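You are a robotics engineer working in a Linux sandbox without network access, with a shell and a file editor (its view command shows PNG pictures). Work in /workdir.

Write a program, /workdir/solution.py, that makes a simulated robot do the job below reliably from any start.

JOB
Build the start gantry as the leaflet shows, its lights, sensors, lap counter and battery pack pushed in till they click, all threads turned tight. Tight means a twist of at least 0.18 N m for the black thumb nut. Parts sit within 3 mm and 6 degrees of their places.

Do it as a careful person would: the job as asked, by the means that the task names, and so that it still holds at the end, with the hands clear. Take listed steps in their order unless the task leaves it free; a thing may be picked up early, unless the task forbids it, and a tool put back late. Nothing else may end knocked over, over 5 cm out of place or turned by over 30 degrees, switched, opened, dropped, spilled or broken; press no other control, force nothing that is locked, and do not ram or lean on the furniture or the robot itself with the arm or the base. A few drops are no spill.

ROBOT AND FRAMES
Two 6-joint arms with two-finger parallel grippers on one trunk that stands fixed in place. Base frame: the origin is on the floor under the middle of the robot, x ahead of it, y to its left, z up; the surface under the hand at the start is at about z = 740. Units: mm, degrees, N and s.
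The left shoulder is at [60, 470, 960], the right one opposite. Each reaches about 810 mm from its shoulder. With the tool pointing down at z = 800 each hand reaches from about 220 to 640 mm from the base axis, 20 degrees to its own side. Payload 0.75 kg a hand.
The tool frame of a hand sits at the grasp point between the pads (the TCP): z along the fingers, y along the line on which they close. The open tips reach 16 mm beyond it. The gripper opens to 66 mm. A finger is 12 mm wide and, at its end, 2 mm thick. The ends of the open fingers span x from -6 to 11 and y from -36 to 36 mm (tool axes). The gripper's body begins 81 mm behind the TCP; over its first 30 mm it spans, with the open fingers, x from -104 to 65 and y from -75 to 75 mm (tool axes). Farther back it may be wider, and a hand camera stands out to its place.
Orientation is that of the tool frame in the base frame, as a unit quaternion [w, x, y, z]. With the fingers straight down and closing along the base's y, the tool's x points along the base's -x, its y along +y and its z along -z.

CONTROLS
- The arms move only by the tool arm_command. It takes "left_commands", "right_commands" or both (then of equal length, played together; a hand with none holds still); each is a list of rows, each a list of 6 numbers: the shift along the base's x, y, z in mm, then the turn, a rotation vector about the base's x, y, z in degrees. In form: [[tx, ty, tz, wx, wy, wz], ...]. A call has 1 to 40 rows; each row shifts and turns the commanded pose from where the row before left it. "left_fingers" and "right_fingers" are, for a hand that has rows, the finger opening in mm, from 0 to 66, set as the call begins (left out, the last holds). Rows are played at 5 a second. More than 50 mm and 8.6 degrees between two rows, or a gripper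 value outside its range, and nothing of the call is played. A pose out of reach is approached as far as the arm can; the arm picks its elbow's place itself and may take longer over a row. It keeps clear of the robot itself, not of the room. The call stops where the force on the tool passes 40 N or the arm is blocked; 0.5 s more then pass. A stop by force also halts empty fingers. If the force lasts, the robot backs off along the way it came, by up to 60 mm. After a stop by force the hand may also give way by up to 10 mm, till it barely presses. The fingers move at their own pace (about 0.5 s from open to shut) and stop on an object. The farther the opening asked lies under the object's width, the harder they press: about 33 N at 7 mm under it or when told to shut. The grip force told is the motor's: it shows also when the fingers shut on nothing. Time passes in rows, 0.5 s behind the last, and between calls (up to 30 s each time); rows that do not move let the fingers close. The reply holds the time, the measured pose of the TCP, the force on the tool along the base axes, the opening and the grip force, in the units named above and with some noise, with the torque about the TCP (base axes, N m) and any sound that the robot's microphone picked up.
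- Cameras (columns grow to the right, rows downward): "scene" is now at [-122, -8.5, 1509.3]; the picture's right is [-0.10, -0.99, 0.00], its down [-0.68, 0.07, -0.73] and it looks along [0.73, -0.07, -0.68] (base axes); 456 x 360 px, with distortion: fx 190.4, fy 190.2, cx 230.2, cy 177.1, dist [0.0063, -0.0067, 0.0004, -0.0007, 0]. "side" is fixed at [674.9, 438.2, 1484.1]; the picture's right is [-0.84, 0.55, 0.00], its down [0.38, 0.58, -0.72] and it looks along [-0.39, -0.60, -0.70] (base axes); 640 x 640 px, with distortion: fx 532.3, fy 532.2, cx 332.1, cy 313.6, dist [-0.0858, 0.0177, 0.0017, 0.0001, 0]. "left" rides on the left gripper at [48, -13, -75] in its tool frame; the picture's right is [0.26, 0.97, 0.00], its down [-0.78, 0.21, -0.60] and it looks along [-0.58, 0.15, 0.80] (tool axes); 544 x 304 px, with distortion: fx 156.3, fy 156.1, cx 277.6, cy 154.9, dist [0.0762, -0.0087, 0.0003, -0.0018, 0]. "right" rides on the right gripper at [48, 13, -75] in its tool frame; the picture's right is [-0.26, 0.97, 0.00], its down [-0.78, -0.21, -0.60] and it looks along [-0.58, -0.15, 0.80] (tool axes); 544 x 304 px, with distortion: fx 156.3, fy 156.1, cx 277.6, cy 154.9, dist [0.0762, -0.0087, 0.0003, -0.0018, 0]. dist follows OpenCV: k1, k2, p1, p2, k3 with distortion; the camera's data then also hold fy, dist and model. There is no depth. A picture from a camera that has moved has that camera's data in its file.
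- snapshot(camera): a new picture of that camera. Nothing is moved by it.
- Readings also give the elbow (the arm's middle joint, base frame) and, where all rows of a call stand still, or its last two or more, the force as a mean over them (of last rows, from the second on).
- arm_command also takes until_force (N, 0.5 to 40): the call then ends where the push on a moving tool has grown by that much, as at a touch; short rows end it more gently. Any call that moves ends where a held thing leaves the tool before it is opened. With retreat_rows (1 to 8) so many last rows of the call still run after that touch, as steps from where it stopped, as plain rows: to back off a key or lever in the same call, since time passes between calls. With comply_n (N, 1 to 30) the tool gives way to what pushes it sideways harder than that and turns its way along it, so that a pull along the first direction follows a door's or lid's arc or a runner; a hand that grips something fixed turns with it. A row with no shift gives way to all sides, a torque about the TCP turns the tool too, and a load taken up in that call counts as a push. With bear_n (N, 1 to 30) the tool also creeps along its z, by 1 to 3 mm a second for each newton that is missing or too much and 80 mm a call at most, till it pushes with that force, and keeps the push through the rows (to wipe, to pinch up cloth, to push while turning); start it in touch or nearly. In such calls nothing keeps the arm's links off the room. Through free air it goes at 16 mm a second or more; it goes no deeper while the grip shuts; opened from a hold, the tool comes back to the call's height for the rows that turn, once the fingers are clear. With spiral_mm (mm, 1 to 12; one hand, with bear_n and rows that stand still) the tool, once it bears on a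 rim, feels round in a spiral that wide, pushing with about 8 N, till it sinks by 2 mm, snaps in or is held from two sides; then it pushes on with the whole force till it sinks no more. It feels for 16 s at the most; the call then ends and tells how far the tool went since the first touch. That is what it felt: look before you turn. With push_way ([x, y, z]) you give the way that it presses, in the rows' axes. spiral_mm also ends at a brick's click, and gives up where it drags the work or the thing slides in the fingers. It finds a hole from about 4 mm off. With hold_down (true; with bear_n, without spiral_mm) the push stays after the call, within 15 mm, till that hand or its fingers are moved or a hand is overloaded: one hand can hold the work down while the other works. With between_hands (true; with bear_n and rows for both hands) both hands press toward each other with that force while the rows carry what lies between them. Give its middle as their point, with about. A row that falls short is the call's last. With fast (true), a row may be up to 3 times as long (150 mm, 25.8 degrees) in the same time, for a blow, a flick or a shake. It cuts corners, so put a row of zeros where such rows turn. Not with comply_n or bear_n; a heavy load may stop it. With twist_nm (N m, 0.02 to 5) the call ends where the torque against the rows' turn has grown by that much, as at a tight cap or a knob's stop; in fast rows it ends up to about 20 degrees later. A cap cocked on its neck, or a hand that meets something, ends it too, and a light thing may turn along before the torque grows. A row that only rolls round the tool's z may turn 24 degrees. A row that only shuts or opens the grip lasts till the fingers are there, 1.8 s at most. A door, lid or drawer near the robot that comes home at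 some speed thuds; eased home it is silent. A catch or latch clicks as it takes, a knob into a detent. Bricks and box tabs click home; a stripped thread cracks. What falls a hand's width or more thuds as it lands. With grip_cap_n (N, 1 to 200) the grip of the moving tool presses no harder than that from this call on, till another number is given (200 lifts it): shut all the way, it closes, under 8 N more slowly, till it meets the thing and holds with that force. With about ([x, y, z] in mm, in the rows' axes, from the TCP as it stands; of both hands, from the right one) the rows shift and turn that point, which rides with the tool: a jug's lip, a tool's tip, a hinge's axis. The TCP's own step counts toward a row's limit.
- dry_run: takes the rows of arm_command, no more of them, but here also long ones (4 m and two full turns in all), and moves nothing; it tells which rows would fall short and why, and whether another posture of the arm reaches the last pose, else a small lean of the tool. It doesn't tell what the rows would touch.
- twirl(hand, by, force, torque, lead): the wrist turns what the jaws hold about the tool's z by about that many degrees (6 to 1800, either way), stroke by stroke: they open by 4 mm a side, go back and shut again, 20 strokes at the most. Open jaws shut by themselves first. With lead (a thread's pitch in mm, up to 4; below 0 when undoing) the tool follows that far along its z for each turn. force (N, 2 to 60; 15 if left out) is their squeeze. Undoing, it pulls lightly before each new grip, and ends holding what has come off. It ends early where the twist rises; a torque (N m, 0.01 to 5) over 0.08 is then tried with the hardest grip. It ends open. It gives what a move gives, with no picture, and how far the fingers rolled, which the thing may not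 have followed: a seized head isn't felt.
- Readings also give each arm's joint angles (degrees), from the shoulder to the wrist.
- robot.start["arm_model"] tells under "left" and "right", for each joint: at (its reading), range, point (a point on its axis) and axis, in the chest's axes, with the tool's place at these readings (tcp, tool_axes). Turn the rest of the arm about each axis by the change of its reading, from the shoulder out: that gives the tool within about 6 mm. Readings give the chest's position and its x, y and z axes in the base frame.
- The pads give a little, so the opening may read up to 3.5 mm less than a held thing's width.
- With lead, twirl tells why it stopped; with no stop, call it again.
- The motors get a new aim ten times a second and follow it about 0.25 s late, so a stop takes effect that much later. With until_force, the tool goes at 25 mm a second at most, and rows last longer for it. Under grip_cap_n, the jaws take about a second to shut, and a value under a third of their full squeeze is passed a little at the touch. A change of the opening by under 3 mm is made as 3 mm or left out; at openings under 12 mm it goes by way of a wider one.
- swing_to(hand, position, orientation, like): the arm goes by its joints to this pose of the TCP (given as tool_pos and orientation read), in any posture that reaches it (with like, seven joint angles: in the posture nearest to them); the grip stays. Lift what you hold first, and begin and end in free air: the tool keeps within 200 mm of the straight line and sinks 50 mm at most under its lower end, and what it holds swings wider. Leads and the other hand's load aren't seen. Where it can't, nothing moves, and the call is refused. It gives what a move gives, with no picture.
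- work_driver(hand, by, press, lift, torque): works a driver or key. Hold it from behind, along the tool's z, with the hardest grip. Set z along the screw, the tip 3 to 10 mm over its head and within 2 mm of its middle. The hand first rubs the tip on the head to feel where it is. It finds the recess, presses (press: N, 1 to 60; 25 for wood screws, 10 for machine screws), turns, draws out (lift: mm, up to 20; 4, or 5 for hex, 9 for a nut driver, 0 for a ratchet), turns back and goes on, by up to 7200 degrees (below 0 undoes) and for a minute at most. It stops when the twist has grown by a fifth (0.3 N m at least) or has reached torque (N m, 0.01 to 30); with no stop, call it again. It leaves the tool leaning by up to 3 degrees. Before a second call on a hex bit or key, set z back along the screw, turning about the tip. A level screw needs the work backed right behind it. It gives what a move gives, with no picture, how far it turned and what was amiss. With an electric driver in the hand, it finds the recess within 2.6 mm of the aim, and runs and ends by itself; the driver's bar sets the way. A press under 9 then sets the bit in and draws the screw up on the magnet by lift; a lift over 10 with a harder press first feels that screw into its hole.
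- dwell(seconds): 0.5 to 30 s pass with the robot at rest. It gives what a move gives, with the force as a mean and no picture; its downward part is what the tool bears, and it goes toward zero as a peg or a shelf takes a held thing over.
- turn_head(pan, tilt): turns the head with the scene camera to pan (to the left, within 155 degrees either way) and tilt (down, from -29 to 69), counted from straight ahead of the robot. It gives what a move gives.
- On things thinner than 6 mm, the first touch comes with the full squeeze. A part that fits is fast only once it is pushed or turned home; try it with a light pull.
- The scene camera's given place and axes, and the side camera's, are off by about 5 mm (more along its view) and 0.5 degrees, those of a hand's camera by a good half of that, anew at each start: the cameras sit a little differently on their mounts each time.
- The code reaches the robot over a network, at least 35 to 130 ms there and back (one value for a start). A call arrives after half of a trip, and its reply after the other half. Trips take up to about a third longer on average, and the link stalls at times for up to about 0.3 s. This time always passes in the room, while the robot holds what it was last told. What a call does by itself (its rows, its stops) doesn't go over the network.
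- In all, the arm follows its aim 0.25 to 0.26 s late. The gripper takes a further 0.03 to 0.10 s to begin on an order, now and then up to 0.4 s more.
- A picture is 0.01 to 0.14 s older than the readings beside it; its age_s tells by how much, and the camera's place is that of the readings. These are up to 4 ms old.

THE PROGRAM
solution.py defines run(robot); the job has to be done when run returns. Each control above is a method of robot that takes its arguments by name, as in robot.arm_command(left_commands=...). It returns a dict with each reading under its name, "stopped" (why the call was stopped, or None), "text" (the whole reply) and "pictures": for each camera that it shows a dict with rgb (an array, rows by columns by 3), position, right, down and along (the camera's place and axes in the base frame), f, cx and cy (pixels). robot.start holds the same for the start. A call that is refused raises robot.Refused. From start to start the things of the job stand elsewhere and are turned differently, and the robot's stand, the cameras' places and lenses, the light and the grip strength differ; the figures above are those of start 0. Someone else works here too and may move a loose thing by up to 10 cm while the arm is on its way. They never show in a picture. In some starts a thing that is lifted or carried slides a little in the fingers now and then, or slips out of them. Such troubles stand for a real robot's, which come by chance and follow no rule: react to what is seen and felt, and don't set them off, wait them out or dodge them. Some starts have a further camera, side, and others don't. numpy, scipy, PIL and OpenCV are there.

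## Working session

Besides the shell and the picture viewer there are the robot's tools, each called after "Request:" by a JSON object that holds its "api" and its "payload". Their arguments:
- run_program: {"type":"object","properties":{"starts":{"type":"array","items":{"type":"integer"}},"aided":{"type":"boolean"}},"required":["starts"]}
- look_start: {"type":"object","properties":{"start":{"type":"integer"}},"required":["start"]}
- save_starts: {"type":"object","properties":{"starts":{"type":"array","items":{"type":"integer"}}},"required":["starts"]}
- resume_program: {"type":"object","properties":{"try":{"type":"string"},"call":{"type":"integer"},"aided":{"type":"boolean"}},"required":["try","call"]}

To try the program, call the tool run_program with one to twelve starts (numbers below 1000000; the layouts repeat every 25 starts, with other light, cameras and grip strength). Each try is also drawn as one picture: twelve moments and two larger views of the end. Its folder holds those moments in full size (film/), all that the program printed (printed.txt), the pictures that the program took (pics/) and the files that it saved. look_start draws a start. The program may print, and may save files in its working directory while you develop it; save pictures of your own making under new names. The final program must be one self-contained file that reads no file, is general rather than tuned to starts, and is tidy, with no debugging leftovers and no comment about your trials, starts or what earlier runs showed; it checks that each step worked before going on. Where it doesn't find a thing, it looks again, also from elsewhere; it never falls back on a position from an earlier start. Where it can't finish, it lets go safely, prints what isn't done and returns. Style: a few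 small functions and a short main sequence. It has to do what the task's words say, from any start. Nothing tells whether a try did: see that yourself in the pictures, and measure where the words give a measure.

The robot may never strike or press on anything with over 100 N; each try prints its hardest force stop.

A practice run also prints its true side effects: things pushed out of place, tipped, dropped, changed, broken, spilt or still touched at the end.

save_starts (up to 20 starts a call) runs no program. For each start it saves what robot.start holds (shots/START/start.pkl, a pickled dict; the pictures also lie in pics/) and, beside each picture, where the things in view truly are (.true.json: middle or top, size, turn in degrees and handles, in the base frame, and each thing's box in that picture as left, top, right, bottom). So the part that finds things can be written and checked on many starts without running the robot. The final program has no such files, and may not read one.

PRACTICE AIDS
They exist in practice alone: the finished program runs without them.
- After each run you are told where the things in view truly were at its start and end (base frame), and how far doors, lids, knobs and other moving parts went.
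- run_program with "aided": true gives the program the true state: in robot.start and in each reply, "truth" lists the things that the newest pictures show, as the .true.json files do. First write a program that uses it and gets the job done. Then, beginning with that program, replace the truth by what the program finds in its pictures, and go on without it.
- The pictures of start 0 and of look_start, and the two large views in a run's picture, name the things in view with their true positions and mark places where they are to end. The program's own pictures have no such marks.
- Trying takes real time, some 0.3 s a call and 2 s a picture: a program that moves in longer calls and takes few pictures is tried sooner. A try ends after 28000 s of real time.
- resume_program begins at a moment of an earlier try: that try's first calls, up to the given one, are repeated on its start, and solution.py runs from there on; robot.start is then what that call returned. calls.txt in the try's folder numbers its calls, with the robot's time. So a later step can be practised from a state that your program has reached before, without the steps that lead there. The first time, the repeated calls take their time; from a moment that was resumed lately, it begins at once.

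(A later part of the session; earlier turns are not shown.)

```bash
cd /workdir/dev; cat src/f_world.py src/g_look.py
```

```text
# ---------------------------------------------------------------- the workplace and the room in it

class Trouble(Exception):
    """Something did not go as planned."""


class Stopped(Trouble):
    """A move ended early."""


class Lost(Trouble):
    """A thing is not where it was thought to be."""

    def __init__(self, thing):
        super().__init__(f'the {thing.sort.name if thing.sort else "base"} is not where it was')
        thing.lost = True


class Thing:
    """A shape at a pose, None while unknown. A part has a sort too, and a seat on the base once it is put there."""

    def __init__(self, shape, sort=None):
        self.shape, self.sort, self.T, self.seat, self.lost = shape, sort, None, None, False


class World:
    def __init__(self, robot):
        self.robot = robot
        self.arms = [Arm(self, name) for name in SIDES]
        self.base, self.holder, self.leaflet = Thing(BASE), Thing(HOLDER), Thing(LEAFLET)
        self.parts = [Thing(sort.shape, sort=sort) for sort in SORTS for _ in range(sort.count)]
        self.room, self.bounds, self.failures = [], None, []

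    def things(self, *skipped):
        """The shapes and poses of all that is known to be on the table."""
        skipped += tuple(arm.held for arm in self.arms)
        return [(thing.shape, thing.T) for thing in [self.base, self.holder, self.leaflet] + self.parts
                if thing.T is not None and thing not in skipped]

    def obstacles(self, *skipped):
        """The things and the room; while parts are missing, also all the space in which they may be."""
        missing = [part.sort for part in self.parts if part.T is None]
        return self.things(*skipped) + self.room + [(UNKNOWN, pose((TABLE + (106 if POSTS in missing else 45)) * Z))] * bool(missing)

    def move_base(self, T, place=np.zeros(3)):
        """Note where the base is, with all that is built on it: level on the table, and with this place as in T."""
        turn = rot(heading(T[:3, 0]) * Z)
        self.base.T = pose([*(apply(T, place) - turn @ place)[:2], TABLE], turn)
        for part in self.parts:
            if part.seat is not None:
                part.T = self.base.T @ part.seat


def hand_balls():
    """Balls that fill the hand, with a margin: x, y, z, radius, and the share of the opening that is added to y."""
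    balls = [(53, 0, -85, 24, 0), (30, 0, -92, 16, 0), (-4, 0, -120, 36, 0), (0, 0, -160, 48, 0), (0, 0, -200, 48, 0)]
    balls += [(x, y, -92, 19, 0) for x in (-9, 4) for y in np.linspace(-61, 61, 7)]
    for back in (1, 5, 10, 16, 23, 31, 40, 50, 61, 72):
        radius = min(0.8 + 0.19 * back, 11)
        balls += [(x, side * (min(1.4 + 0.4 * back, 27) - radius), TIPS[2] - back, radius + 0.05 * back, side / 2)
                  for x in np.linspace(radius - 2.2 - back / 3, 8.1 + 0.25 * back - radius, 3) for side in (-1, 1)]
    return np.array(balls + [(-50, 0, -128, 26, 0), (-78, 0, -122, 34, 0), (-92, 0, -114, 32, 0)])


HAND = hand_balls()
UNKNOWN = Shape(box((0, 1500), (-1500, 1500), (-500, 0), 'table'), dots=20)
TRUNK = Shape(box((-400, 182), (-700, 700), (700, 840), 'black'),
              *[lathe([(r, 800), (r, top)], 'black', 60, y) for y in (-470, 470) for r, top in [(100, 870), (65, 1000)]])


def hand_at(tools, openings):
    """The middles of the hand's balls."""
    return apply(tools, HAND[:, :3]) + (np.reshape(openings, (-1, 1)) * HAND[:, 4])[..., None] * tools[:, None, :3, 1]


def pinch(gaps, margin):
    """The cost of leaving so little room: 0 with the margin, 1 at a touch and steeply more beyond."""
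    return np.clip(1 - gaps / margin, 0, 1) ** 2 + 4 * np.maximum(-gaps, 0)


def crowding(balls, radii, things, margin):
    """For each set of balls, the cost of how near it comes to the things."""
    cost, reach = np.zeros(len(balls)), radii + margin
    low, high = (balls - reach[:, None]).min(1), (balls + reach[:, None]).max(1)
    for shape, T in things:
        corners = apply(T, shape.points)
        sets = np.flatnonzero(((high > corners.min(0)) & (low < corners.max(0))).all(1))
        n, m = np.nonzero(balls[sets, :, 2] - reach < corners[:, 2].max())
        local = apply(inv(T), balls[sets[n], m])
        near = (np.abs(local - shape.middle) < np.ptp(shape.points, axis=0) / 2 + reach[m, None]).all(1)
        if near.any():
            gaps = np.min([s.distance(local[near]) for s in shape.solids if not s.flat], 0) - radii[m[near]]
            least = np.full(len(balls), np.inf)
            np.minimum.at(least, sets[n[near]], gaps)
            cost += pinch(least, margin)
    return cost


def strain(q):
    """The cost of joint angles near their limits; infinite beyond them."""
    room = np.nan_to_num(np.minimum(q - LOWEST, HIGHEST - q), nan=-1)
    return np.where(room.min(1) > 0, 2 * (np.clip(1 - room / [20, 15, 25, 20, 20, 15], 0, 1) ** 2).sum(1), np.inf)


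def risk(arm, q, openings, things, margin, laden=False):
    """The cost of how near the arm (if laden, with its part) comes to the things and the robot itself at these angles."""
    tools = arm.flaws.tools(q)
    hand, joints = hand_at(tools, openings), chain(arm.side, q)[1] + arm.flaws.foot
    forearm = joints[:, 3:4] + np.linspace(0.1, 1, 9)[:, None] * (joints[:, 2:3] - joints[:, 3:4])
    folded = (np.linalg.norm(hand[:, -2:, None] - forearm[:, None, :3], axis=3) - HAND[-2:, 3:4]).min((1, 2)) - 24
    things = things + [(TRUNK, pose(arm.flaws.foot))]
    cost = crowding(np.hstack([hand, forearm]), np.r_[HAND[:, 3], [38] * 9], things, margin) + pinch(folded, 5)
    if laden:
        dots = arm.held.shape.dots[::len(arm.held.shape.dots) // 80]
        cost += crowding(apply(tools @ arm.grip, dots), np.zeros(len(dots)), things, margin)
    return cost


# ---------------------------------------------------------------- moving about

DOWN = np.diag([-1.0, 1, -1])
BLOCKED = 8.0  # a cost that is too high to take


def aimed(azimuth, lean, roll=0.0):
    """The tool pointing down, leaned so that it points toward the azimuth, and rolled."""
    return rot(np.multiply.outer(azimuth, Z)) @ rot(np.multiply.outer(lean, -Y)) @ DOWN @ rot(np.multiply.outer(roll, Z))


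def ladder(arm, q):
    """Joint angles for the same tool pose, for higher ones nearer the shoulder, and for the arm drawn in."""
    tool = arm.flaws.tools(q[None])[0]
    inward = unit((shoulder(arm.side) - tool[:3, 3]) * [1, 1, 0])
    rungs = arm.flaws.joints(shifted(tool, np.array([45 * Z, 100 * Z + 15 * inward, 170 * Z + 50 * inward])))
    return [q, *rungs[np.isfinite(strain(rungs))], np.array([q[0], -18, 112, 0, 86, q[5]])]


def travel(arm, tool):
    """Take the tool to a pose by the shortest of several ways that keeps clear of everything."""
    goal, things = arm.flaws.joints(tool)[0], arm.world.obstacles()
    if np.isinf(strain(goal[None])[0]):
        raise Trouble('a place is out of reach')
    limit = 4 + risk(arm, np.array([arm.q, goal]), arm.width, things, 22, arm.held).max()

    def toll(a, b):
        costs = risk(arm, arm.between(a, b, 0.7), arm.width, things, 22, arm.held)
        return 0.3 + 0.1 * len(costs) + costs.sum() + 1000 * (costs.max() > limit)

    stops, routes = ladder(arm, arm.q) + ladder(arm, goal)[::-1], [(0, [])]
    for j, stop in enumerate(stops[1:], 1):
        routes.append(min((cost + toll(stops[i], stop), route + [j]) for i, (cost, route) in enumerate(routes)))
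    cost, route = routes[-1]
    if cost > 1000:
        arm.world.failures.append(tool)
        raise Trouble('there is no free way')
    for j in route:
        arm.follow(arm.between(arm.q, stops[j], 0.6 if arm.held else 1.0))


def glide(arm, tool, stride=12.0):
    """Take the tool to a pose in a straight line."""
    step = difference(tool, arm.tool)
    count = int(max(np.linalg.norm(step[:3]) / stride, np.linalg.norm(step[3:]) / 4)) + 1
    path = arm.flaws.joints(nudged(arm.tool, np.outer(np.arange(1, count + 1) / count, step)))
    path = path[np.isfinite(path).all(1)]
    if len(path):
        arm.follow(np.clip(path, LOWEST - 3, HIGHEST + 3))


def park(arm):
    """Take the arm out of the other's way, unless it is there."""
    tool = pose([270, -470 * arm.side, 1000], aimed(0, 0))
    if np.linalg.norm(difference(tool, arm.tool)) > 30:
        travel(arm, tool)


def take_turn(arm):
    for other in arm.world.arms:
        if other is not arm:
            park(other)


# ---------------------------------------------------------------- looking

def look(arm):
    """A picture from the hand's camera, with the fingers marked as hiding what lies behind them."""
    arm.read(arm.robot.dwell(seconds=0.5))
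    view = View(arm.robot.snapshot(camera=arm.name)['pictures'][arm.name], arm.tool @ arm.flaws.mount)
    view.balance(grid(*np.linspace(*arm.world.bounds, 80).T[:2], TABLE).reshape(-1, 3))
    view.fingers = [(FINGERS[s], inv(arm.flaws.mount) @ pose(s * (arm.width + 1) / 2 * Y)) for s in (-1, 1)]
    view.explain(view.fingers)
    return view


def seen_by(view, things):
    return [(shape, inv(view.camera) @ T) for shape, T in things]


def viewpoint(arm, target, distance, elevation=70, earlier=()):
    """A tool pose that shows the target from about that far and high, but not from where earlier views saw it."""
    turns = aimed(*grid(np.arange(0, 360, 30), [0, 20, 40, 60], np.arange(-150, 181, 30)).reshape(-1, 3).T)
    tools = pose(target - turns @ apply(arm.flaws.mount, distance * unit([0, -0.15, 1])), turns)
    q, lines = arm.flaws.joints(tools), unit((tools @ arm.flaws.mount)[:, :3, 3] - target)
    cost = strain(q) + np.nan_to_num(np.abs(q - arm.q)).max(1) / 120 + ((np.degrees(np.arcsin(lines[:, 2])) - elevation) / 20) ** 2
    for view in earlier:
        cost += 4 * np.exp((lines @ unit(view.camera[:3, 3] - target) - 1) / 0.12)
    best = np.argsort(cost)[:min(150, np.isfinite(cost).sum())]
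    if not len(best):
        return np.inf, None
    hidden = cast([(shape, pose(-target - 20 * Z) @ T) for shape, T in arm.world.things()], lines[best])[0]
    cost = cost[best] + 3 * risk(arm, q[best], 66, arm.world.obstacles(), 20) + 3 * ((hidden > 25) & (hidden < distance))
    return cost.min(), tools[best[cost.argmin()]]


def look_at(world, target, distance, elevation=70, earlier=()):
    """A picture of the target by the free arm that is best placed for it, or None."""
    arms = [arm for arm in world.arms if not arm.held]
    choices = [viewpoint(arm, target, distance, elevation, earlier) for arm in arms]
    costs = [cost + np.linalg.norm(target - arm.tool[:3, 3]) / 400 for arm, (cost, _) in zip(arms, choices)]
    best = int(np.argmin(costs))
    if costs[best] > 2 * BLOCKED:
        return None
    take_turn(arms[best])
    if arms[best].width < 60:
        arms[best].fingers(66, 1)
    travel(arms[best], choices[best][1])
    return look(arms[best])


def patch_sizes(mask):
    _, labels, stats, _ = cv2.connectedComponentsWithStats(cv2.morphologyEx(np.uint8(mask), cv2.MORPH_OPEN, np.ones((3, 3))))
    return stats[labels, cv2.CC_STAT_AREA] * (labels > 0)


def overview(world):
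    """Find the table, the base, the holder and the leaflet roughly with the head's camera."""
    world.robot.turn_head(pan=-5, tilt=48)
    view = View(world.robot.snapshot(camera='scene')['pictures']['scene'])
    plane = grid(np.arange(150, 950, 5), np.arange(-850, 650, 5), TABLE)[:, :, 0]
    view.balance(plane[20:90:3, 80:230:3].reshape(-1, 3))
    pixels = view.project(plane)
    red, green, blue = cv2.split(view.sample(pixels))
    low, high = world.bounds = np.percentile(plane[patch_sizes((green > 1.17 * red) & (green > 1.1 * blue)) > 500], [0.2, 99.8], 0)
    on_table = ((plane >= low) & (plane <= high)).all(-1)
    poses = pose(plane[::3, ::3][on_table[::3, ::3]])
    for thing, shape in [(world.base, BLURRED_BASE), (world.holder, HOLDER)]:
        thing.T = climb(shape, poses[np.argsort(-match(shape, poses, [view])[0])[:3]], [view], [8, 8, 0, 0, 0, 2], 12)[0]
    view.explain(seen_by(view, [(BASE, world.base.T)]))
    sizes = patch_sizes(on_table & (view.sample(pixels, np.float32(view.evidence[CODE['white']])) > 0))
    paper = plane[sizes > sizes.max() / 8]
    paper = paper[(paper[:, 0] > world.base.T[0, 3]) & (paper[:, 0] < plane[sizes == sizes.max()][:, 0].min() + 50)]
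    world.leaflet.T = pose([np.percentile(paper[:, 0], 6), (paper[:, 1].min() + paper[:, 1].max()) / 2, TABLE]) @ EASEL
    walls = box((high[0], 1500), (-1500, 1500), (0, 2000), 'white'), box((-500, 1500), (-1500, low[1]), (0, 2000), 'white')
    world.room = [(Shape(solid, dots=20), pose()) for solid in [*walls, box((0, 1500), (-1500, 1500), (0, TABLE), 'table')]]


# ---------------------------------------------------------------- calibration

# place from the base's middle (y toward the arm's own side), azimuth, lean and roll
STATIONS = [((-60, 60, 155), 30, 15, 0), ((-40, 110, 145), -10, 25, -35), ((-70, 20, 140), 75, 20, 50),
            ((-90, 40, 155), 0, 55, 0), ((-20, 90, 140), 40, 5, -60), ((-50, 70, 140), 60, 30, 160)]


def sight_base(arm, view, doubt):
    """The camera's pose as the base in the picture gives it, and a matrix that weighs its errors; None if unclear."""
    base, camera = arm.world.base.T, view.camera
    if doubt:
        values = arm.flaws.values + doubt * np.random.default_rng(0).normal(size=(250, 21)) * Flaws.SPREAD
        cameras = np.array([f.tools(arm.q[None])[0] @ f.mount for f in [Flaws(arm.name, v) for v in values]])
        poses = camera @ inv(cameras) @ base
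        poses = poses[np.argsort(-match(BLURRED_BASE, poses, [view])[0])[:5]]
        camera = base @ inv(climb(BLURRED_BASE, poses, [view], [8, 8, 8, 2, 2, 3], 12, 20)[0]) @ camera
    x, covariance, counts = fit_edges([view], lambda x: [[(BASE, inv(nudged(camera, x)) @ base)] + view.fingers], [0],
                                      [8, 8, 8, 4, 4, 4], (6, 4, 2, 2), 3)
    if counts[0, 0] > 120 and counts[0, 1] > 0.65:
        return nudged(camera, x), np.linalg.cholesky(inv(covariance + np.diag(np.repeat([0.15, 0.04], 3) ** 2))).T


def fit_flaws(name, sightings):
    q, cameras, weights = map(np.array, zip(*sightings))

    def misfit(x):
        flaws = Flaws(name, x * Flaws.SPREAD)
        return np.r_[(weights @ difference(flaws.tools(q) @ flaws.mount, cameras)[..., None]).ravel(), x]

    return Flaws(name, least_squares(misfit, np.zeros(21), loss='soft_l1', f_scale=2).x * Flaws.SPREAD)


def calibrate(arm):
    """Learn the arm's flaws from pictures of the base in several postures."""
    take_turn(arm)
    sightings = []
    for count, (place, azimuth, lean, roll) in enumerate(STATIONS * 2):
        if count >= len(STATIONS) == len(sightings):
            break
        place = arm.world.base.T[:3, 3] + np.multiply(place, [1, -arm.side, 1])
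        places = place + np.outer(np.arange(0, 150, 15), unit((shoulder(arm.side) - place) * [1, 1, 0]))
        tools = pose(places, aimed(arm.side * azimuth, lean, arm.side * roll))
        q = arm.flaws.joints(tools)
        costs = strain(q) + risk(arm, np.nan_to_num(q), 66, arm.world.obstacles(), 25) + 0.2 * np.arange(len(q))
        if costs.min() < BLOCKED:
            travel(arm, tools[costs.argmin()])
            sighting = sight_base(arm, look(arm), [1, 0.5, 0.3, 0][min(len(sightings), 3)])
            if sighting:
                sightings.append((arm.q, *sighting))
                arm.flaws = fit_flaws(arm.name, sightings)
    if len(sightings) < 4:
        raise Trouble(f'the {arm.name} hand does not see the base well enough')


def survey(world, earlier):
    """Pictures of the whole table from the hands, from other sides than the earlier ones."""
    low, high = world.bounds
    targets = grid(np.arange(max(low[0], 200) + 70, high[0] - 100, 150), np.linspace(high[1] - 100, low[1] + 120, 6), TABLE)
    targets = targets[:, :, 0].swapaxes(0, 1)
    targets[1::2] = targets[1::2, ::-1].copy()
    views = []
    for target in targets.reshape(-1, 3):
        behind, aside, _ = apply(inv(world.leaflet.T), target)
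        if behind < 0 or abs(aside) > 210:
            views.append(look_at(world, target, 250, 70, earlier))
    return [view for view in views if view]
```

```bash
cd /workdir/dev; cat src/h_find.py src/i_plan.py
```

```text
# ---------------------------------------------------------------- finding the parts

SURE = 0.8  # the quality from which a pose is trusted


def fit(world, things, views, frame, spread, reaches=(4, 3, 2), others=()):
    """The motion that lays the things' edges on the pictures' (spread about the frame), and how well they agree."""
    others = world.things(*things) + list(others)
    backdrops = [seen_by(view, others) + view.fingers for view in views]

    def motion(x):
        return frame @ pose(x[:3], rot(x[3:])) @ inv(frame)

    def arrange(x):
        moved = [(thing.shape, motion(x) @ thing.T) for thing in things]
        return [seen_by(view, moved) + backdrop for view, backdrop in zip(views, backdrops)]

    x, _, counts = fit_edges(views, arrange, range(len(things)), spread, reaches, 2.0)
    return motion(x), counts.prod(1).sum() / (counts[:, 0].sum() + 8)


def resting(shape, turns, places):
    """Poses with these turns and their origins over these places, let down on the table."""
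    lowest = (shape.points @ turns.swapaxes(-1, -2))[..., 2].min(-1)
    return pose(places * [1, 1, 0] + np.multiply.outer(TABLE - lowest, Z), turns)


def guesses(sort, place, aloft, count=2500):
    """Random poses in which a part lies or stands with a spot of its colour over the place, or at it if aloft."""
    rng, own = np.random.default_rng(0), np.flatnonzero(sort.shape.colours == sort.colour)
    turns = np.array([align(up, Z) for up, _ in sort.rests])[rng.integers(len(sort.rests), size=count)]
    turns, dots = rot(np.outer(rng.uniform(0, 360, count), Z)) @ turns, rng.choice(own, count)
    shown = (turns[:, 2] * sort.shape.normals[dots]).sum(1) > 0.3
    turns, places = turns[shown], (place - (turns @ sort.shape.dots[dots, :, None])[..., 0])[shown]
    return pose(places, turns) if aloft else resting(sort.shape, turns, places)


def gatherings(world, sort, views, places, pixels):
    """Those of a grid of places where the pictures agree on a small patch of the sort's colour, the best first."""
    votes = np.array([cv2.remap(view.evidence[sort.colour], at, None, cv2.INTER_NEAREST) for view, at in zip(views, pixels)])
    ayes, noes = (np.maximum(s * votes, 0).sum(0, np.float32).reshape(places.shape[:3]) for s in (1, -1))
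    votes = 100 * (ayes - 0.3 * noes) / (ayes + noes + 100)
    votes = cv2.GaussianBlur(votes, (0, 0), 1) - 1.7 * cv2.GaussianBlur(np.maximum(votes, 0), (0, 0), 6)
    behind, aside, _ = np.moveaxis(apply(inv(world.leaflet.T), places), -1, 0)
    votes[((behind > -5) & (np.abs(aside) < 220)) | ((places[..., 2] > TABLE + 60) & (sort is not POSTS))] = 0
    votes[((places < world.bounds[0] + [-45, 25, 0]) | (places > world.bounds[1] - 25))[..., :2].any(-1)] = 0
    found = []
    while len(found) < 4 * sort.count and votes.max() > 3:
        found.append(places.reshape(-1, 3)[votes.argmax()])
        votes[np.linalg.norm((places[:, :, 0] - found[-1])[..., :2], axis=-1) < 22] = 0
    return found


def clearest(views, place, count):
    """The views that show a place from nearest."""
    views = [view for view in views if view.inside(view.project(place), 8)
             and np.isinf(cast(view.fingers, unit(apply(inv(view.camera), [place])))[0][0])]
    return sorted(views, key=lambda view: np.linalg.norm(view.camera[:3, 3] - place))[:count]


def propped(world, part, T):
    """Whether a part at this pose may rest on something other than the table."""
    props = [(thing.shape, thing.T) for thing in (world.holder, world.base)]
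    props += [(other.shape, other.T) for other in world.parts if other.sort is BEAMS and other is not part and other.T is not None]
    feet = apply(T, part.shape.dots[::8]) * [1, 1, 0] + (TABLE + 2) * Z
    return crowding(feet[None], np.zeros(len(feet)), props, 2.0)[0] > 0


def polish(world, part, T, views):
    """A pose near T that fits the pictures' edges, and how well it does."""
    sort, free, middle = part.sort, propped(world, part, T), apply(T, part.shape.middle)
    if len(sort.spins) > 4 and angle(T[:3, 2], Z) % 170 > 10:
        T = T @ sort.spins[(T @ sort.spins)[:, 2, 0].argmax()]
    if not free:
        up = max((up for up, _ in sort.rests), key=lambda up: T[2, :3] @ up)
        turn = align(T[:3, :3] @ up, Z) @ T[:3, :3]
        T = resting(part.shape, turn, middle - turn @ part.shape.middle)
    known, part.T = part.T, T
    motion, agreement = fit(world, [part], views, pose(middle), [3, 3, 3, 6, 6, 6] if free else [3, 3, 1, 0.6, 0.6, 6])
    part.T = known
    return motion @ T, agreement


def locate(world, part, place, views):
    """The pose that best explains the pictures with the part's colour at about this place, and its quality."""
    sort, views = part.sort, clearest(views, place, 4)
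    if not views:
        return 0, None
    poses, spread = guesses(sort, place, False), [4, 4, 0, 0, 0, 8]
    if propped(world, part, poses[0]) and sort not in (BEAMS, POSTS):
        poses, spread = np.vstack([poses, guesses(sort, place, True)]), [4, 4, 4, 10, 10, 10]
    scores, starts = match(part.shape, poses, views, 3)[0], []
    while len(starts) < 5 and np.isfinite(scores.max()):
        starts.append(poses[scores.argmax()])
        alike = (poses[:, :3, 2] @ starts[-1][:3, 2] > 0.8) & ((poses[:, :3, 0] @ starts[-1][:3, 0] > 0.9) | (len(sort.spins) > 4))
        scores[alike] = -np.inf
    results = [polish(world, part, T, views) for T in climb(part.shape, np.array(starts), views, spread, 8, 16)[:3]]
    scores, seen = match(part.shape, np.array([T for T, _ in results]), views)
    qualities = [agreement + 0.5 * score / (seen.max() + 20) for (_, agreement), score in zip(results, scores)]
    return max(qualities), results[int(np.argmax(qualities))][0]


def search(world, parts, views, low, high):
    """Give the parts the poses that the pictures show between two corners. Returns the places that are in doubt."""
    for part in parts:
        part.T = None
    places = grid(np.arange(low[0], high[0], 4), np.arange(low[1], high[1], 4), TABLE + np.array([12, 19, 29, 41, 82]))
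    pixels, doubts = [np.float32(view.project(places)).reshape(len(places), -1, 2) for view in views], []
    for sort in [sort for sort in SORTS if any(part.sort is sort for part in parts)]:
        sought, found = [part for part in parts if part.sort is sort], []
        for view in views:
            view.explain(seen_by(view, world.things()) + view.fingers)
        for place in gatherings(world, sort, views, places, pixels):
            if sum(quality > SURE for quality, _ in found) < len(sought):
                found.append(locate(world, sought[0], place, views))
        NOTE('  found', sort.name, [(round(float(q), 2), *apply(T, sort.shape.middle).round().astype(int).tolist()) for q, T in found if T is not None])
        for quality, T in sorted(found, key=lambda entry: -entry[0]):
            if sought and quality > 0.35:
                middle = apply(T, sort.shape.middle)
                if all(np.linalg.norm(apply(p.T, p.shape.middle) - middle) > 16 for p in world.parts if p.T is not None):
                    sought.pop().T = T
                    doubts += [middle] * int(quality < SURE)
    return doubts


def find(world, parts, near=None):
    """Find the parts: round the place `near` first, then all over the table, with closer looks where there is doubt."""
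    views = []
    for turn in range(near is None, 4):
        if turn:
            views += survey(world, views)
            if turn == 1 and near is None:
                place_fixtures(world, views)
            low, high = world.bounds - [[45], [0]]
        else:
            for offset in [0, 70 * Y, -70 * Y]:
                views += filter(None, [look_at(world, near * [1, 1, 0] + TABLE * Z + offset, 210, 65, views)])
            low, high = near - 150, near + 150
        doubts = search(world, parts, views, low, high)
        for _ in range(2):
            closer = [view for place in doubts for view in [look_at(world, place, 150, 55, clearest(views, place, 2))] if view]
            if closer:
                views += closer
                doubts = search(world, parts, views, low, high)
        if all(part.T is not None for part in parts) and (turn > 1 or not doubts):
            return
    raise Trouble('not found: ' + ', '.join(part.sort.name for part in parts if part.T is None))


def place_fixtures(world, views):
    """Fit the holder and the leaflet to the hands' pictures."""
    for thing in (world.holder, world.leaflet):
        near = clearest(views, thing.T[:3, 3] + 20 * Z, 5)
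        motion, agreement = fit(world, [thing], near, pose(thing.T[:3, 3]), [10, 15, 0.3, 0.1, 0.1, 3], (12, 6, 3))
        if agreement > 0.35:
            thing.T = motion @ thing.T


def find_base(world):
    """Find the base again after it has been shifted."""
    views, steps = [], np.random.default_rng(0).uniform(-1, 1, (1500, 6)) * [110, 110, 0, 0, 0, 25]
    while len(views) < 3:
        views += filter(None, [look_at(world, world.base.T[:3, 3], 280, 60, views)])
        poses = nudged(world.base.T, steps)
        poses = poses[np.argsort(-match(BLURRED_BASE, poses, views, 4)[0])[:5]]
        world.move_base(climb(BLURRED_BASE, poses, views, [8, 8, 0, 0, 0, 3], 12)[0])
        motion, agreement = fit(world, [world.base], views, world.base.T, [6, 6, 1, 0.3, 0.3, 2], (6, 4, 2))
        NOTE('  base', agreement, world.base.T[:3, 3])
        if agreement > 0.5 or not views:
            break
    if agreement < 0.5:
        raise Lost(world.base)
    world.move_base(motion @ world.base.T)


# ---------------------------------------------------------------- planning the grasps

SLACK = 9.0    # how much wider than a part the fingers open
REGRASP = 3.0  # the cost of setting a part down and taking it anew
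DEPOTS = [(300, 0), (390, 0), (300, 110), (300, -110), (330, 240), (450, 260), (300, -230), (330, -500), (500, -300)]


def grasps(sort):
    """The ways to hold a part: its poses in the tool's frame, the widths held, and their costs."""
    options = []
    for point, axis, width, cost in sort.holds:
        for sign, swing, depth in grid([1, -1], np.arange(0, 360, 15), [3, 7, 13]).reshape(-1, 3):
            y, z = sign * axis, rot(swing * axis) @ np.roll(axis, 1)
            tool = pose(point, np.column_stack([np.cross(y, z), y, z])) @ pose(depth * Z - TIPS)
            options.append((inv(tool), width, cost + 0.012 * (13 - depth) ** 2))
    grips, widths, costs = map(np.array, zip(*options))
    free = crowding(hand_at(inv(grips), widths + SLACK), HAND[:, 3], [(sort.shape, pose())], 1) < 1
    return grips[free], widths[free], costs[free]


def raised(tools, height):
    """The tools moved up as steeply as fingers on both sides of a part allow."""
    return shifted(tools, height * unit(Z - tools[..., :3, 1] * tools[..., 2:3, 1]))


def effort(arm, tools, openings, things=None):
    """The cost of bringing the tool down to each pose. Without the things it is a quick estimate."""
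    costs, shape = np.full(tools.shape[:-2], np.inf), tools.shape[:-2]
    fair = (tools[..., 2, 2] < -0.15) & (np.abs(tools[..., 2, 1]) < (0.65 if things else 0.05))
    tools, openings = tools[fair], np.broadcast_to(openings, shape)[fair]
    if not len(tools):
        return costs
    q, sights = arm.flaws.joints(tools), unit(tools[:, :3, :3] @ arm.flaws.mount[:3, 3])
    cost = strain(q) + 2 * (1 + tools[:, 2, 2]) + 1.5 * (1 - sights[:, 2]) + 10 * tools[:, 2, 1] ** 2
    floor = pinch((tools[:, 2, :3] @ HAND[:, :3].T + tools[:, 2, 3:] - HAND[:, 3]).min(1) - TABLE, 5)
    if things:
        cost[floor > BLOCKED] = np.inf
        for height in (0, 12, 26, 45):
            left = np.flatnonzero(cost < 3 * BLOCKED)
            if len(left):
                q = arm.flaws.joints(raised(tools[left], height))
                cost[left] += strain(q) / 4 + risk(arm, np.nan_to_num(q), openings[left], things, 5) * (0.4 if height else 1)
        for failure in arm.world.failures:
            cost += 3 * np.exp(-((difference(tools, failure) / 25) ** 2).sum(1))
    costs[fair] = cost if things else cost + floor + 0.7
    return costs


def placements(world, part):
    """Poses in which the part may be set down on free bits of the table, and their costs."""
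    sort, things = part.sort, world.things(part) + world.room[:-1] + [(TRUNK, pose())]
    low, high = world.bounds
    spots = grid(np.arange(low[0] + 40, high[0] - 60, 12), np.arange(low[1] + 60, high[1] - 60, 12), TABLE + 5).reshape(-1, 3)
    behind, aside, _ = apply(inv(world.leaflet.T), spots).T
    spots = spots[(behind < 0) | (np.abs(aside) > 230)]
    narrow = crowding(spots[:, None], np.full(1, 18.0), things, 70)
    spots = [spots[np.argmin(narrow + (np.linalg.norm(spots[:, :2] - depot, axis=1) / 110) ** 2)] for depot in DEPOTS]
    poses, costs = [], []
    for up, cost in sort.rests:
        for k, spot in enumerate(spots * int(cost < NEVER)):
            turns = rot(np.outer(np.arange(0, 360 / len(sort.spins) if abs(up[2]) == 1 else 360, 45) + 15 * (k % 3), Z)) @ align(up, Z)
            poses += list(resting(part.shape, turns, spot - turns @ part.shape.middle))
            costs += [cost] * len(turns)
    dots = apply(np.array(poses), part.shape.dots[::6])
    return np.array(poses), REGRASP + np.array(costs) + 4 * crowding(dots, np.zeros(dots.shape[1]), things, 18)


def plan(world, part, goal):
    """The first move on the cheapest way that brings the part to the goal, directly or by way of the table.

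    Returns the whole cost, the arm, the grip, the width held, and where to set the part down (None for the goal).
    """
    sort, things = part.sort, world.obstacles(part)
    grips, widths, wear = grasps(sort)
    carrier = [arm for arm in world.arms if arm.held]
    for arm in carrier:
        grips, widths, wear = np.vstack([grips, arm.grip[None]]), np.r_[widths, arm.width + 1], np.r_[wear, 0]

    def rate(T, things=None):
        tools = (T @ sort.spins)[:, None] @ inv(grips)
        return np.concatenate([effort(arm, tools, widths + SLACK, things).min(0) + wear / 2 for arm in world.arms])

    last = rate(goal, things)
    if carrier:
        first = np.full(len(last), np.inf)
        first[(world.arms.index(carrier[0]) + 1) * len(grips) - 1] = 0
    else:
        first = rate(part.T, things)
    cost, grasp, target = (first + last).min(), (first + last).argmin(), None
    if cost > first.min() + last.min() + REGRASP + 2 or min(first[grasp], last[grasp]) < last[grasp] > BLOCKED:
        poses, fees = placements(world, part)
        stops, exact = np.array([rate(T) for T in poses]), set()
        while True:
            route, cost = cheapest(first, stops, fees, last)
            unsure = {stop for _, stop in route[:-1]} - exact
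            if not unsure or np.isinf(cost):
                break
            for stop in unsure:
                stops[stop] = rate(poses[stop], things)
            exact |= unsure
        grasp, target = route[0][0], poses[route[0][1]] if route[1:] else None
    return cost, world.arms[grasp // len(grips)], grips[grasp % len(grips)], widths[grasp % len(grips)], target


def cheapest(first, stops, fees, last):
    """The cheapest chain of (grasp, stop) pairs, given each grasp's cost at the start, at each stop and at the goal."""
    rests = [last]
    for _ in range(3):
        values = fees + (stops + rests[-1]).min(1)
        rests.append((stops + values[:, None]).min(0))
    count = int(np.argmin([(first + rest).min() for rest in rests]))
    route, grasp = [], (first + rests[count]).argmin()
    cost = (first + rests[count])[grasp]
    for rest in rests[:count][::-1]:
        stop = (stops[:, grasp] + fees + (stops + rest).min(1)).argmin()
        route.append((grasp, stop))
        grasp = (stops[stop] + rest).argmin()
    return route + [(grasp, None)], cost
```

```bash
cd /workdir/dev; cat src/j_skills.py src/k_main.py
```

```text
# ---------------------------------------------------------------- fine moves

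def joints_for(arm, tools):
    path = arm.flaws.joints(tools)
    if not np.isfinite(path).all():
        raise Trouble('a place is out of reach')
    return path


def approach(arm, tool, height):
    take_turn(arm)
    arm.trim, arm.trims = 0, 0
    travel(arm, raised(tool, height))


def settle(arm, tool, tries=2):
    """Bring the tool to a pose from above, each joint with a run-up that makes its friction known, and trim off the miss."""
    shares = np.array([1, 1, 1, 0.75, 0.5, 0.3, 0.15, 0, 0])[:, None]
    path = joints_for(arm, raised(tool, 11 * shares))
    arm.way = np.where(path[-1] - path[0] > -0.05, 1, -1)
    path -= shares * arm.way * np.maximum(0.35 - np.abs(path[-1] - path[0]), 0)
    for _ in range(tries):
        arm.play(arm.eased(path, np.outer(np.sign(np.arange(len(path)) - 1.5), arm.way)) + arm.trim)
        miss = difference(tool, arm.tool)
        NOTE('    settle', miss)
        arm.trim = np.clip(arm.trim + (path[-1] - arm.q) / (arm.trims + 1.15), -1.5, 1.5)
        arm.trims = min(arm.trims + 1, 2)
        if (np.abs(miss) < [0.5, 0.5, 1.5, 0.6, 0.6, 0.4]).all():
            break


def sink(arm, start, end):
    """Go on from a settled pose to a lower one."""
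    step = difference(end, start)
    count = int(np.linalg.norm(step[:3]) / 2.5) + 1
    path = joints_for(arm, nudged(start, np.outer(np.r_[np.arange(1, count + 1) / count, 1], step)))
    arm.play(arm.eased(path, arm.way) + arm.trim)


def wiggle(arm, tool):
    """Take the held part round a pose in a small spiral, twisting it to and fro, and come back to the pose."""
    phases = np.radians(np.arange(0, 810, 45))
    sizes = np.r_[np.linspace(1, 2.4, len(phases) - 2), 1, 0]
    steps = np.outer(np.cos(phases), [1, 0, 0, 0, 0, 0]) + np.outer(np.sin(phases), [0, 1, 0, 0, 0, 0])
    steps[:, 5] = min(25 / arm.held.shape.radius, 0.9) * (len(arm.held.sort.spins) <= 4) * np.sin(1.5 * phases)
    path = joints_for(arm, nudged(tool, sizes[:, None] * steps))
    ways = np.sign(np.diff(path, axis=0, prepend=path[-1:]))
    ways[:, 1], ways[-1] = arm.way[1], arm.way
    arm.play(arm.eased(path, ways) + arm.trim)
    NOTE('  wiggled', difference(arm.tool, tool), arm.force)


def relax(arm):
    arm.play(arm.eased(arm.q[None].repeat(2, 0)))


def best_spin(arm, part, T, grip, width):
    """Of the poses that look like T, the one in which the part is best reached with this grip."""
    poses = T @ part.sort.spins
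    return poses[effort(arm, shifted(poses, Z) @ inv(grip), width + SLACK, arm.world.obstacles(part)).argmin()]


# ---------------------------------------------------------------- taking and setting down

def pick(arm, part, grip, width):
    """Take the part with that grip, after a last look at it."""
    world, sort = arm.world, part.sort
    part.T = best_spin(arm, part, part.T, grip, width)
    take_turn(arm)
    arm.fingers(min(width + 24, 66), 1)
    approach(arm, part.T @ inv(grip), 45)
    view = look(arm)
    view.explain(seen_by(view, world.things(part)) + view.fingers)
    T, agreement = polish(world, part, part.T, [view])
    score, seen = match(part.shape, T[None], [view])
    T = min(T @ sort.spins, key=lambda spun: np.abs(spun - part.T)[:3, :3].sum())
    NOTE('pick', sort.name, arm.name, 'lean', angle((T @ inv(grip))[:3, 2], -Z), agreement, score[0] / (seen[0] + 1), difference(T @ pose(part.shape.middle), part.T @ pose(part.shape.middle)))
    if agreement < 0.3 or score[0] < 0:
        raise Lost(part)
    part.T, tool = T, T @ inv(grip)
    world.failures.append(tool)
    arm.fingers(width + SLACK, 1)
    settle(arm, raised(tool, 24))
    sink(arm, raised(tool, 24), tool)
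    NOTE('  miss', difference(tool, arm.tool))
    if np.linalg.norm(difference(tool, arm.tool)[:3]) > 5:
        raise Lost(part)
    arm.fingers(0, 5)
    NOTE('  width', arm.width, width)
    if abs(arm.width + 1 - width) > 3.5:
        arm.fingers(width + SLACK)
        raise Lost(part)
    world.failures.pop()
    arm.held, arm.grip = part, pinched(inv(arm.tool) @ part.T, grip)
    glide(arm, shifted(arm.tool, 45 * Z), 8)


def pinched(found, planned):
    """The grip that results when the fingers square up and centre a part that they found at that pose."""
    turn = align(found[:3, :3] @ planned[1, :3], Y)
    held = inv(planned) @ [*(TIPS - 7 * Z), 1]
    return pose((found @ held)[:3] * [1, 0, 1] - turn @ found[:3, :3] @ held[:3], turn @ found[:3, :3])


def check_grip(arm, view):
    """Fit the held part's pose in the hand to the picture, in case it has slid."""
    world, part, pads = arm.world, arm.held, arm.tool @ pose(TIPS - 7 * Z)
    steps = grid(np.arange(-8, 9, 2), 0, np.arange(-8, 11, 2), 0, np.arange(-30, 31, 5), 0).reshape(-1, 6)
    poses = pads @ nudged(pose(), steps) @ inv(pads) @ arm.tool @ arm.grip
    results = []
    for T, fee in [(arm.tool @ arm.grip, 0), (poses[match(part.shape, poses, [view], 2)[0].argmax()], 0.1)]:
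        part.T = T
        motion, agreement = fit(world, [part], [view], pads, [1.5, 0.4, 1.5, 0.6, 2.5, 0.6], (5, 3, 2))
        results.append((agreement - fee, motion @ T))
    NOTE('  grip', [round(float(r[0]), 2) for r in results], difference(inv(pads) @ max(results, key=lambda result: result[0])[1] @ inv(arm.grip) @ pose(TIPS - 7 * Z), pose()))
    part.T = max(results, key=lambda result: result[0])[1]
    arm.grip = inv(arm.tool) @ part.T


def let_go(arm, T):
    """Leave the held part at this pose: stop pushing, open the fingers and draw them away."""
    arm.held.T, arm.held = T, None
    relax(arm)
    arm.fingers(arm.width + 1 + SLACK, 4)
    glide(arm, raised(arm.tool, 35), 7)


def set_down(arm, T):
    """Put the held part on the table."""
    T = best_spin(arm, arm.held, T, arm.grip, arm.width)
    approach(arm, T @ inv(arm.grip), 30)
    check_grip(arm, look(arm))
    tool = T @ inv(arm.grip)
    settle(arm, raised(tool, 7), 1)
    sink(arm, raised(tool, 7), raised(tool, -3))
    NOTE('  down', difference(arm.tool, tool))
    let_go(arm, T)


# ---------------------------------------------------------------- putting in

def sight_gantry(arm, view, place):
    """The base's pose as this picture shows it, at its best round that place on it."""
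    world = arm.world
    beams = [part for part in world.parts if part.seat is not None and part.sort is BEAMS]
    held = [(arm.held.shape, arm.tool @ arm.grip)] if arm.held else []
    frame = pose(apply(world.base.T, place))
    motion, agreement = fit(world, [world.base] + beams, [view], frame, [4, 4, 2, 0.5, 0.5, 1.5], (7, 4, 2, 2), held)
    NOTE('  gantry', agreement, difference(motion @ frame, frame))
    if agreement < 0.4:
        raise Lost(world.base)
    if beams:
        camera, view.camera = view.camera, inv(motion) @ view.camera
        held = [(shape, inv(motion) @ T) for shape, T in held]
        spread = [1.5, 1.5, 0.3, 0.05, 0.05, 0.4]
        second, agreement = fit(world, beams if place[2] > 70 else [world.base], [view], frame, spread, (3, 2), held)
        NOTE('    then', agreement, difference(second @ frame, frame))
        view.camera, motion = camera, motion @ second
    base = motion @ world.base.T
    world.move_base(base, place)
    return base


def take_aim(arm, seat):
    """From a new picture: the held part's pose when it is in the seat, and how far above that its foot still is."""
    view = look(arm)
    check_grip(arm, view)
    goal, feet = sight_gantry(arm, view, seat[:3, 3]) @ seat, arm.held.shape.points
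    misses = (apply(arm.held.T, feet) - apply(goal, feet))[feet[:, 2] < 0.5]
    NOTE('  aim', misses.mean(0), misses[:, 2].max(), difference(arm.held.T, goal)[3:], arm.force)
    return goal, misses[:, 2].max()


def enter(arm, seat, depth):
    """Feel the held part's foot into the seat, which is that deep. Returns the tool's poses: now, and with the part home."""
    approach(arm, arm.world.base.T @ seat @ inv(arm.grip), depth + 25)
    goal, _ = take_aim(arm, seat)
    for offset in [0 * X, 0 * X, *[1.5 * level(azimuth) for azimuth in (0, 180, 90, 270)]]:
        settle(arm, shifted(goal, (depth + 4) * Z + offset) @ inv(arm.grip))
        goal, _ = take_aim(arm, seat)
        above = shifted(goal, (depth + 4) * Z + offset) @ inv(arm.grip)
        if np.abs(difference(above, arm.tool)[[0, 1, 5]] / [1, 1, 0.5]).max() > 0.6:
            settle(arm, above)
        probe = shifted(above, -10.5 * Z)
        sink(arm, above, probe)
        NOTE('  probe', difference(arm.tool, probe), arm.force)
        if arm.tool[2, 3] - probe[2, 3] > 2.5 or arm.held.sort is BEAMS:
            wiggle(arm, probe)
        goal, gap = take_aim(arm, seat)
        if gap < depth - 2:
            return probe, goal @ inv(arm.grip)
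    arm.world.failures.append(goal @ inv(arm.grip))
    raise Trouble(f'the {arm.held.sort.name} does not go in')


def feed(arm, tool, home):
    """Lower the held part from that pose of the tool till it is home, and work it loose where it sticks."""
    start = tool[2, 3] - home[2, 3]
    for height in np.linspace(start, -2, int(max(start, 0) / 6) + 2)[1:]:
        sink(arm, tool, shifted(home, height * Z))
        tool = shifted(home, height * Z)
        NOTE('  feed', height, difference(arm.tool, tool), arm.force)
        if arm.tool[2, 3] - tool[2, 3] > 3.7:
            wiggle(arm, tool)


def push(arm, home):
    """Push the held part straight down, harder and harder, till it clicks or the force is high."""
    q = joints_for(arm, home)
    give = -GIVE * np.degrees(jacobian(arm.side, q[0], (home @ arm.grip)[:3, 3])[2]) / 1000
    for force in range(6, 40, 5):
        if arm.clicked or np.linalg.norm(arm.force) > 34:
            break
        with suppress(Stopped):
            arm.play(arm.eased(q, arm.way) + arm.trim + np.outer([force - 2, force, force], give))
        NOTE('  push', force, difference(arm.tool, home), arm.force)
        if arm.aim is None:
            break


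def leave(arm, seat):
    arm.held.seat = seat
    let_go(arm, arm.world.base.T @ seat)


def inspect(arm, part):
    """The pose at which a new picture shows a part that has been put into its seat."""
    view = look(arm)
    sight_gantry(arm, view, part.seat[:3, 3])
    motion, agreement = fit(arm.world, [part], [view], part.T, [1.5, 1.5, 3, 1.5, 1.5, 1.5])
    NOTE('  left', agreement, difference(motion @ part.T, part.T))
    if agreement < 0.25:
        part.seat = None
        raise Lost(part)
    return motion @ part.T


def drive_in(arm, seat, depth, clicking):
    """Put the held part into the seat till it clicks or, if it has no catch, is seen to be home."""
    seat = inv(arm.world.base.T) @ best_spin(arm, arm.held, arm.world.base.T @ seat, arm.grip, arm.width)
    arm.clicked = False
    tool, home = enter(arm, seat, depth)
    for attempt in range(4):
        feed(arm, tool, home)
        if clicking and (arm.tool[2, 3] - home[2, 3] < depth - 5.5 or attempt > 1):
            push(arm, home)
        if clicking and arm.clicked:
            return leave(arm, seat)
        relax(arm)
        goal, gap = take_aim(arm, seat)
        if not clicking and gap < 3:
            return leave(arm, seat)
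        NOTE('** not home', gap)
        home = goal @ inv(arm.grip)
        tool = shifted(home, (gap + 1) * Z)
        sink(arm, arm.tool, tool)
    arm.world.failures.append(home)
    raise Trouble(f'the {arm.held.sort.name} does not go home')


def click_in(arm, seat, depth):
    drive_in(arm, seat, depth, True)


def slide_in(arm, seat, depth):
    """Put in a part that goes home by its weight, and see that it stays there."""
    part = arm.held
    drive_in(arm, seat, depth, False)
    T = inspect(arm, part)
    if T[2, 3] > part.T[2, 3] + 3:
        part.seat, part.T = None, T
        raise Trouble(f'the {part.sort.name} is not home')


# ---------------------------------------------------------------- the nuts

TIGHT = 0.28  # N m on the wrist, its own friction included
ROUND_NUT = 37.0  # the opening at which the fingers turn freely round a nut


def stroke(arm, T, grip):
    """The turns of the nut, step by step, along the longest clockwise stroke that the hand can make with this grip."""
    turns = pose(R=rot(np.outer(np.arange(0, -720, -7.5), Z)))
    q = arm.flaws.joints(T @ turns @ inv(grip))
    things = arm.world.obstacles(*[part for part in arm.world.parts if part.seat is not None])
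    free = strain(q) + risk(arm, np.nan_to_num(q), ROUND_NUT, things, 12) < 1.3
    free[1:] &= np.abs(np.diff(q, axis=0)).max(1) < 20
    lengths = np.zeros(len(free) + 1, int)
    for i in reversed(range(len(free))):
        lengths[i] = free[i] * (lengths[i + 1] + 1)
    return turns[lengths.argmax():][:np.clip(lengths.max(), 1, 38)]


def start_nut(arm, seat, depth):
    """Set the held nut on its stud and turn it on, bearing down lightly, as far as the hand can."""
    turns = stroke(arm, arm.world.base.T @ seat, arm.grip)
    _, home = enter(arm, seat @ turns[0], depth)
    NOTE('  first stroke', len(turns))
    spin(arm, shifted(home, -4.5 * Z) @ arm.grip @ inv(turns[0]) @ turns @ inv(arm.grip))
    leave(arm, shifted(seat, -3 * Z))


def twist(arm):
    """The clockwise torque that the hand exerts."""
    return -arm.moment @ arm.tool[:3, 2]


def spin(arm, tools):
    """Turn the gripped nut along these poses of the tool. Returns whether it has met resistance."""
    try:
        arm.follow(joints_for(arm, tools), twist_nm=0.11)
    except Stopped:
        NOTE('  stopped', twist(arm), arm.width, arm.force)
        return True
    NOTE('  turned', twist(arm), arm.width, arm.force, difference(arm.tool, tools[-1]))
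    return twist(arm) > 0.15 or arm.width < 22


def prove(arm, tools):
    """Turn the gripped nut on in small steps. Returns whether it is tight."""
    path = joints_for(arm, tools[:7])
    for q in (path[1:, None] * [[0.5], [1]] + path[:-1, None] * [[0.5], [0]]).reshape(-1, 6):
        arm.follow(q[None])
        NOTE('  step', twist(arm), arm.width, arm.force)
        if twist(arm) > TIGHT:
            relax(arm)
            return True
    return False


def tighten(world, nut):
    """Turn a nut down its stud, stroke by stroke, till it has proved tight in two fresh grips."""
    grips = [inv(pose(9.5 * Z, aimed(0, lean)) @ pose(8 * Z - TIPS)) for lean in (0, 10, -10, 20, -20, 30, -30)]
    arm, grip, turns = max(((arm, grip, stroke(arm, nut.T, grip)) for arm in world.arms for grip in grips),
                           key=lambda way: len(way[2]) * way[1][2, 2] ** 10)
    NOTE('tighten', arm.name, angle(grip[2, :3], -Z), len(turns))
    take_turn(arm)
    arm.fingers(ROUND_NUT, 1)
    approach(arm, nut.T @ turns[0] @ inv(grip), 25)
    inspect(arm, nut)
    firm = 0
    for _ in range(500 // len(turns) + 6):
        tools = sight_gantry(arm, look(arm), nut.seat[:3, 3]) @ nut.seat @ turns @ inv(grip)
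        settle(arm, tools[0], 1)
        arm.fingers(0, 4)
        if abs(arm.width - 25) > 3:
            arm.fingers(ROUND_NUT)
            raise Trouble('the fingers miss the thumb nut')
        firm = (firm + 1) * (prove if firm else spin)(arm, tools)
        arm.fingers(ROUND_NUT)
        if firm == 3:
            return glide(arm, raised(arm.tool, 35), 7)
        back = joints_for(arm, raised(tools, 11))[::-1]
        arm.follow(back[np.abs(back - arm.q).sum(1).argmin():])
    raise Trouble('the thumb nut does not get tight')


# ---------------------------------------------------------------- the job

# In the leaflet's order: the sort, the place of its foot on the base, how deep it enters there, and how it is put in.
STEPS = [(POSTS, (25, 150, 6), 19.6, slide_in), (POSTS, (25, -150, 6), 19.6, slide_in),
         (BEAMS, (25, 0, 86), 26, slide_in),
         (NUTS, (25, 150, 108.5), 3.5, start_nut), (NUTS, (25, -150, 108.5), 3.5, start_nut),
         (SENSORS, (25, 88, 80), 22, click_in), (SENSORS, (25, -88, 80), 22, click_in),
         *[(sort, (25, y, 89), 13, click_in) for sort, y in zip(LAMPS, (40, 0, -40))],
         (COUNTERS, (-33, 140, 6), 10.5, click_in), (BATTERIES, (-33, -148, 6), 15.8, click_in)]


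def get_ready(world):
    """Find the fixtures, learn the arms' flaws and find the parts, as far as that is still to do."""
    if world.bounds is None:
        for arm in world.arms:
            park(arm)
        overview(world)
    for arm in world.arms:
        if not arm.flaws.values.any():
            calibrate(arm)
    find(world, [part for part in world.parts if part.T is None])


def back_off(world):
    """After trouble: open empty fingers a little, and raise each hand that is low."""
    for arm in world.arms:
        if arm.tool[2, 3] < TABLE + 150:
            if not arm.held and 12 < arm.width < 56:
                arm.fingers(arm.width + 6)
            glide(arm, raised(arm.tool, 40), 7)


def regain(world):
    """Find again whatever has been lost."""
    if world.base.lost:
        find_base(world)
        world.base.lost = False
    for part in world.parts:
        if part.lost:
            find(world, [part], None if part.T is None else apply(part.T, part.shape.middle))
            part.lost = False


def bring(world, sort, seat, depth, put_in):
    """Take a loose part of the sort, by way of the table if it needs another grip, and put it into the seat."""
    for _ in range(9):
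        parts = [arm.held for arm in world.arms if arm.held] or [p for p in world.parts if p.sort is sort and p.seat is None]
        plans = [plan(world, part, shifted(world.base.T @ seat, 2 * Z)) for part in parts]
        best = int(np.argmin([entry[0] for entry in plans]))
        cost, arm, grip, width, stop = plans[best]
        NOTE('plan', sort.name, cost, arm.name, width, None if stop is None else stop[:3, 3])
        if cost > 4 * BLOCKED:
            break
        if not arm.held:
            pick(arm, parts[best], grip, width)
        elif stop is not None:
            set_down(arm, stop)
        else:
            return put_in(arm, seat, depth)
    raise Trouble(f'there is no way to bring the {sort.name} to its place')


def install(world, sort, place, depth, put_in):
    """Do one step of the leaflet, as far as that is still to do."""
    def seated():
        return [part for part in world.parts if part.sort is sort and part.seat is not None and part.seat[1, 3] * place[1] >= 0]

    if not seated():
        bring(world, sort, pose(place), depth, put_in)
    if sort is NUTS:
        tighten(world, seated()[0])


def clear_away(world):
    """Set down whatever is held, and take the hands clear."""
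    for arm in world.arms:
        if arm.held:
            poses, fees = placements(world, arm.held)
            costs = fees + effort(arm, poses @ inv(arm.grip), arm.width + SLACK, world.obstacles(arm.held))
            set_down(arm, poses[costs.argmin()])
    for arm in world.arms:
        park(arm)


def persist(world, action, *arguments):
    """Do something, and try it again after trouble. Returns the last trouble if all attempts fail."""
    failure = None
    for _ in range(8):
        try:
            if failure:
                back_off(world)
                if action is not clear_away:
                    regain(world)
            return action(world, *arguments)
        except Trouble as trouble:
            NOTE('** TROUBLE', trouble)
            failure = str(trouble)
    return failure


def run(robot):
    world, steps = World(robot), list(STEPS)
    failure = persist(world, get_ready)
    while steps and not failure:
        failure = persist(world, install, *steps[0])
        steps = steps if failure else steps[1:]
    persist(world, clear_away)
    if failure:
        print(f'Stopped because {failure}. Not done:', ', '.join(sort.name for sort, *_ in steps))
    else:
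        print('The start gantry is built.')
```

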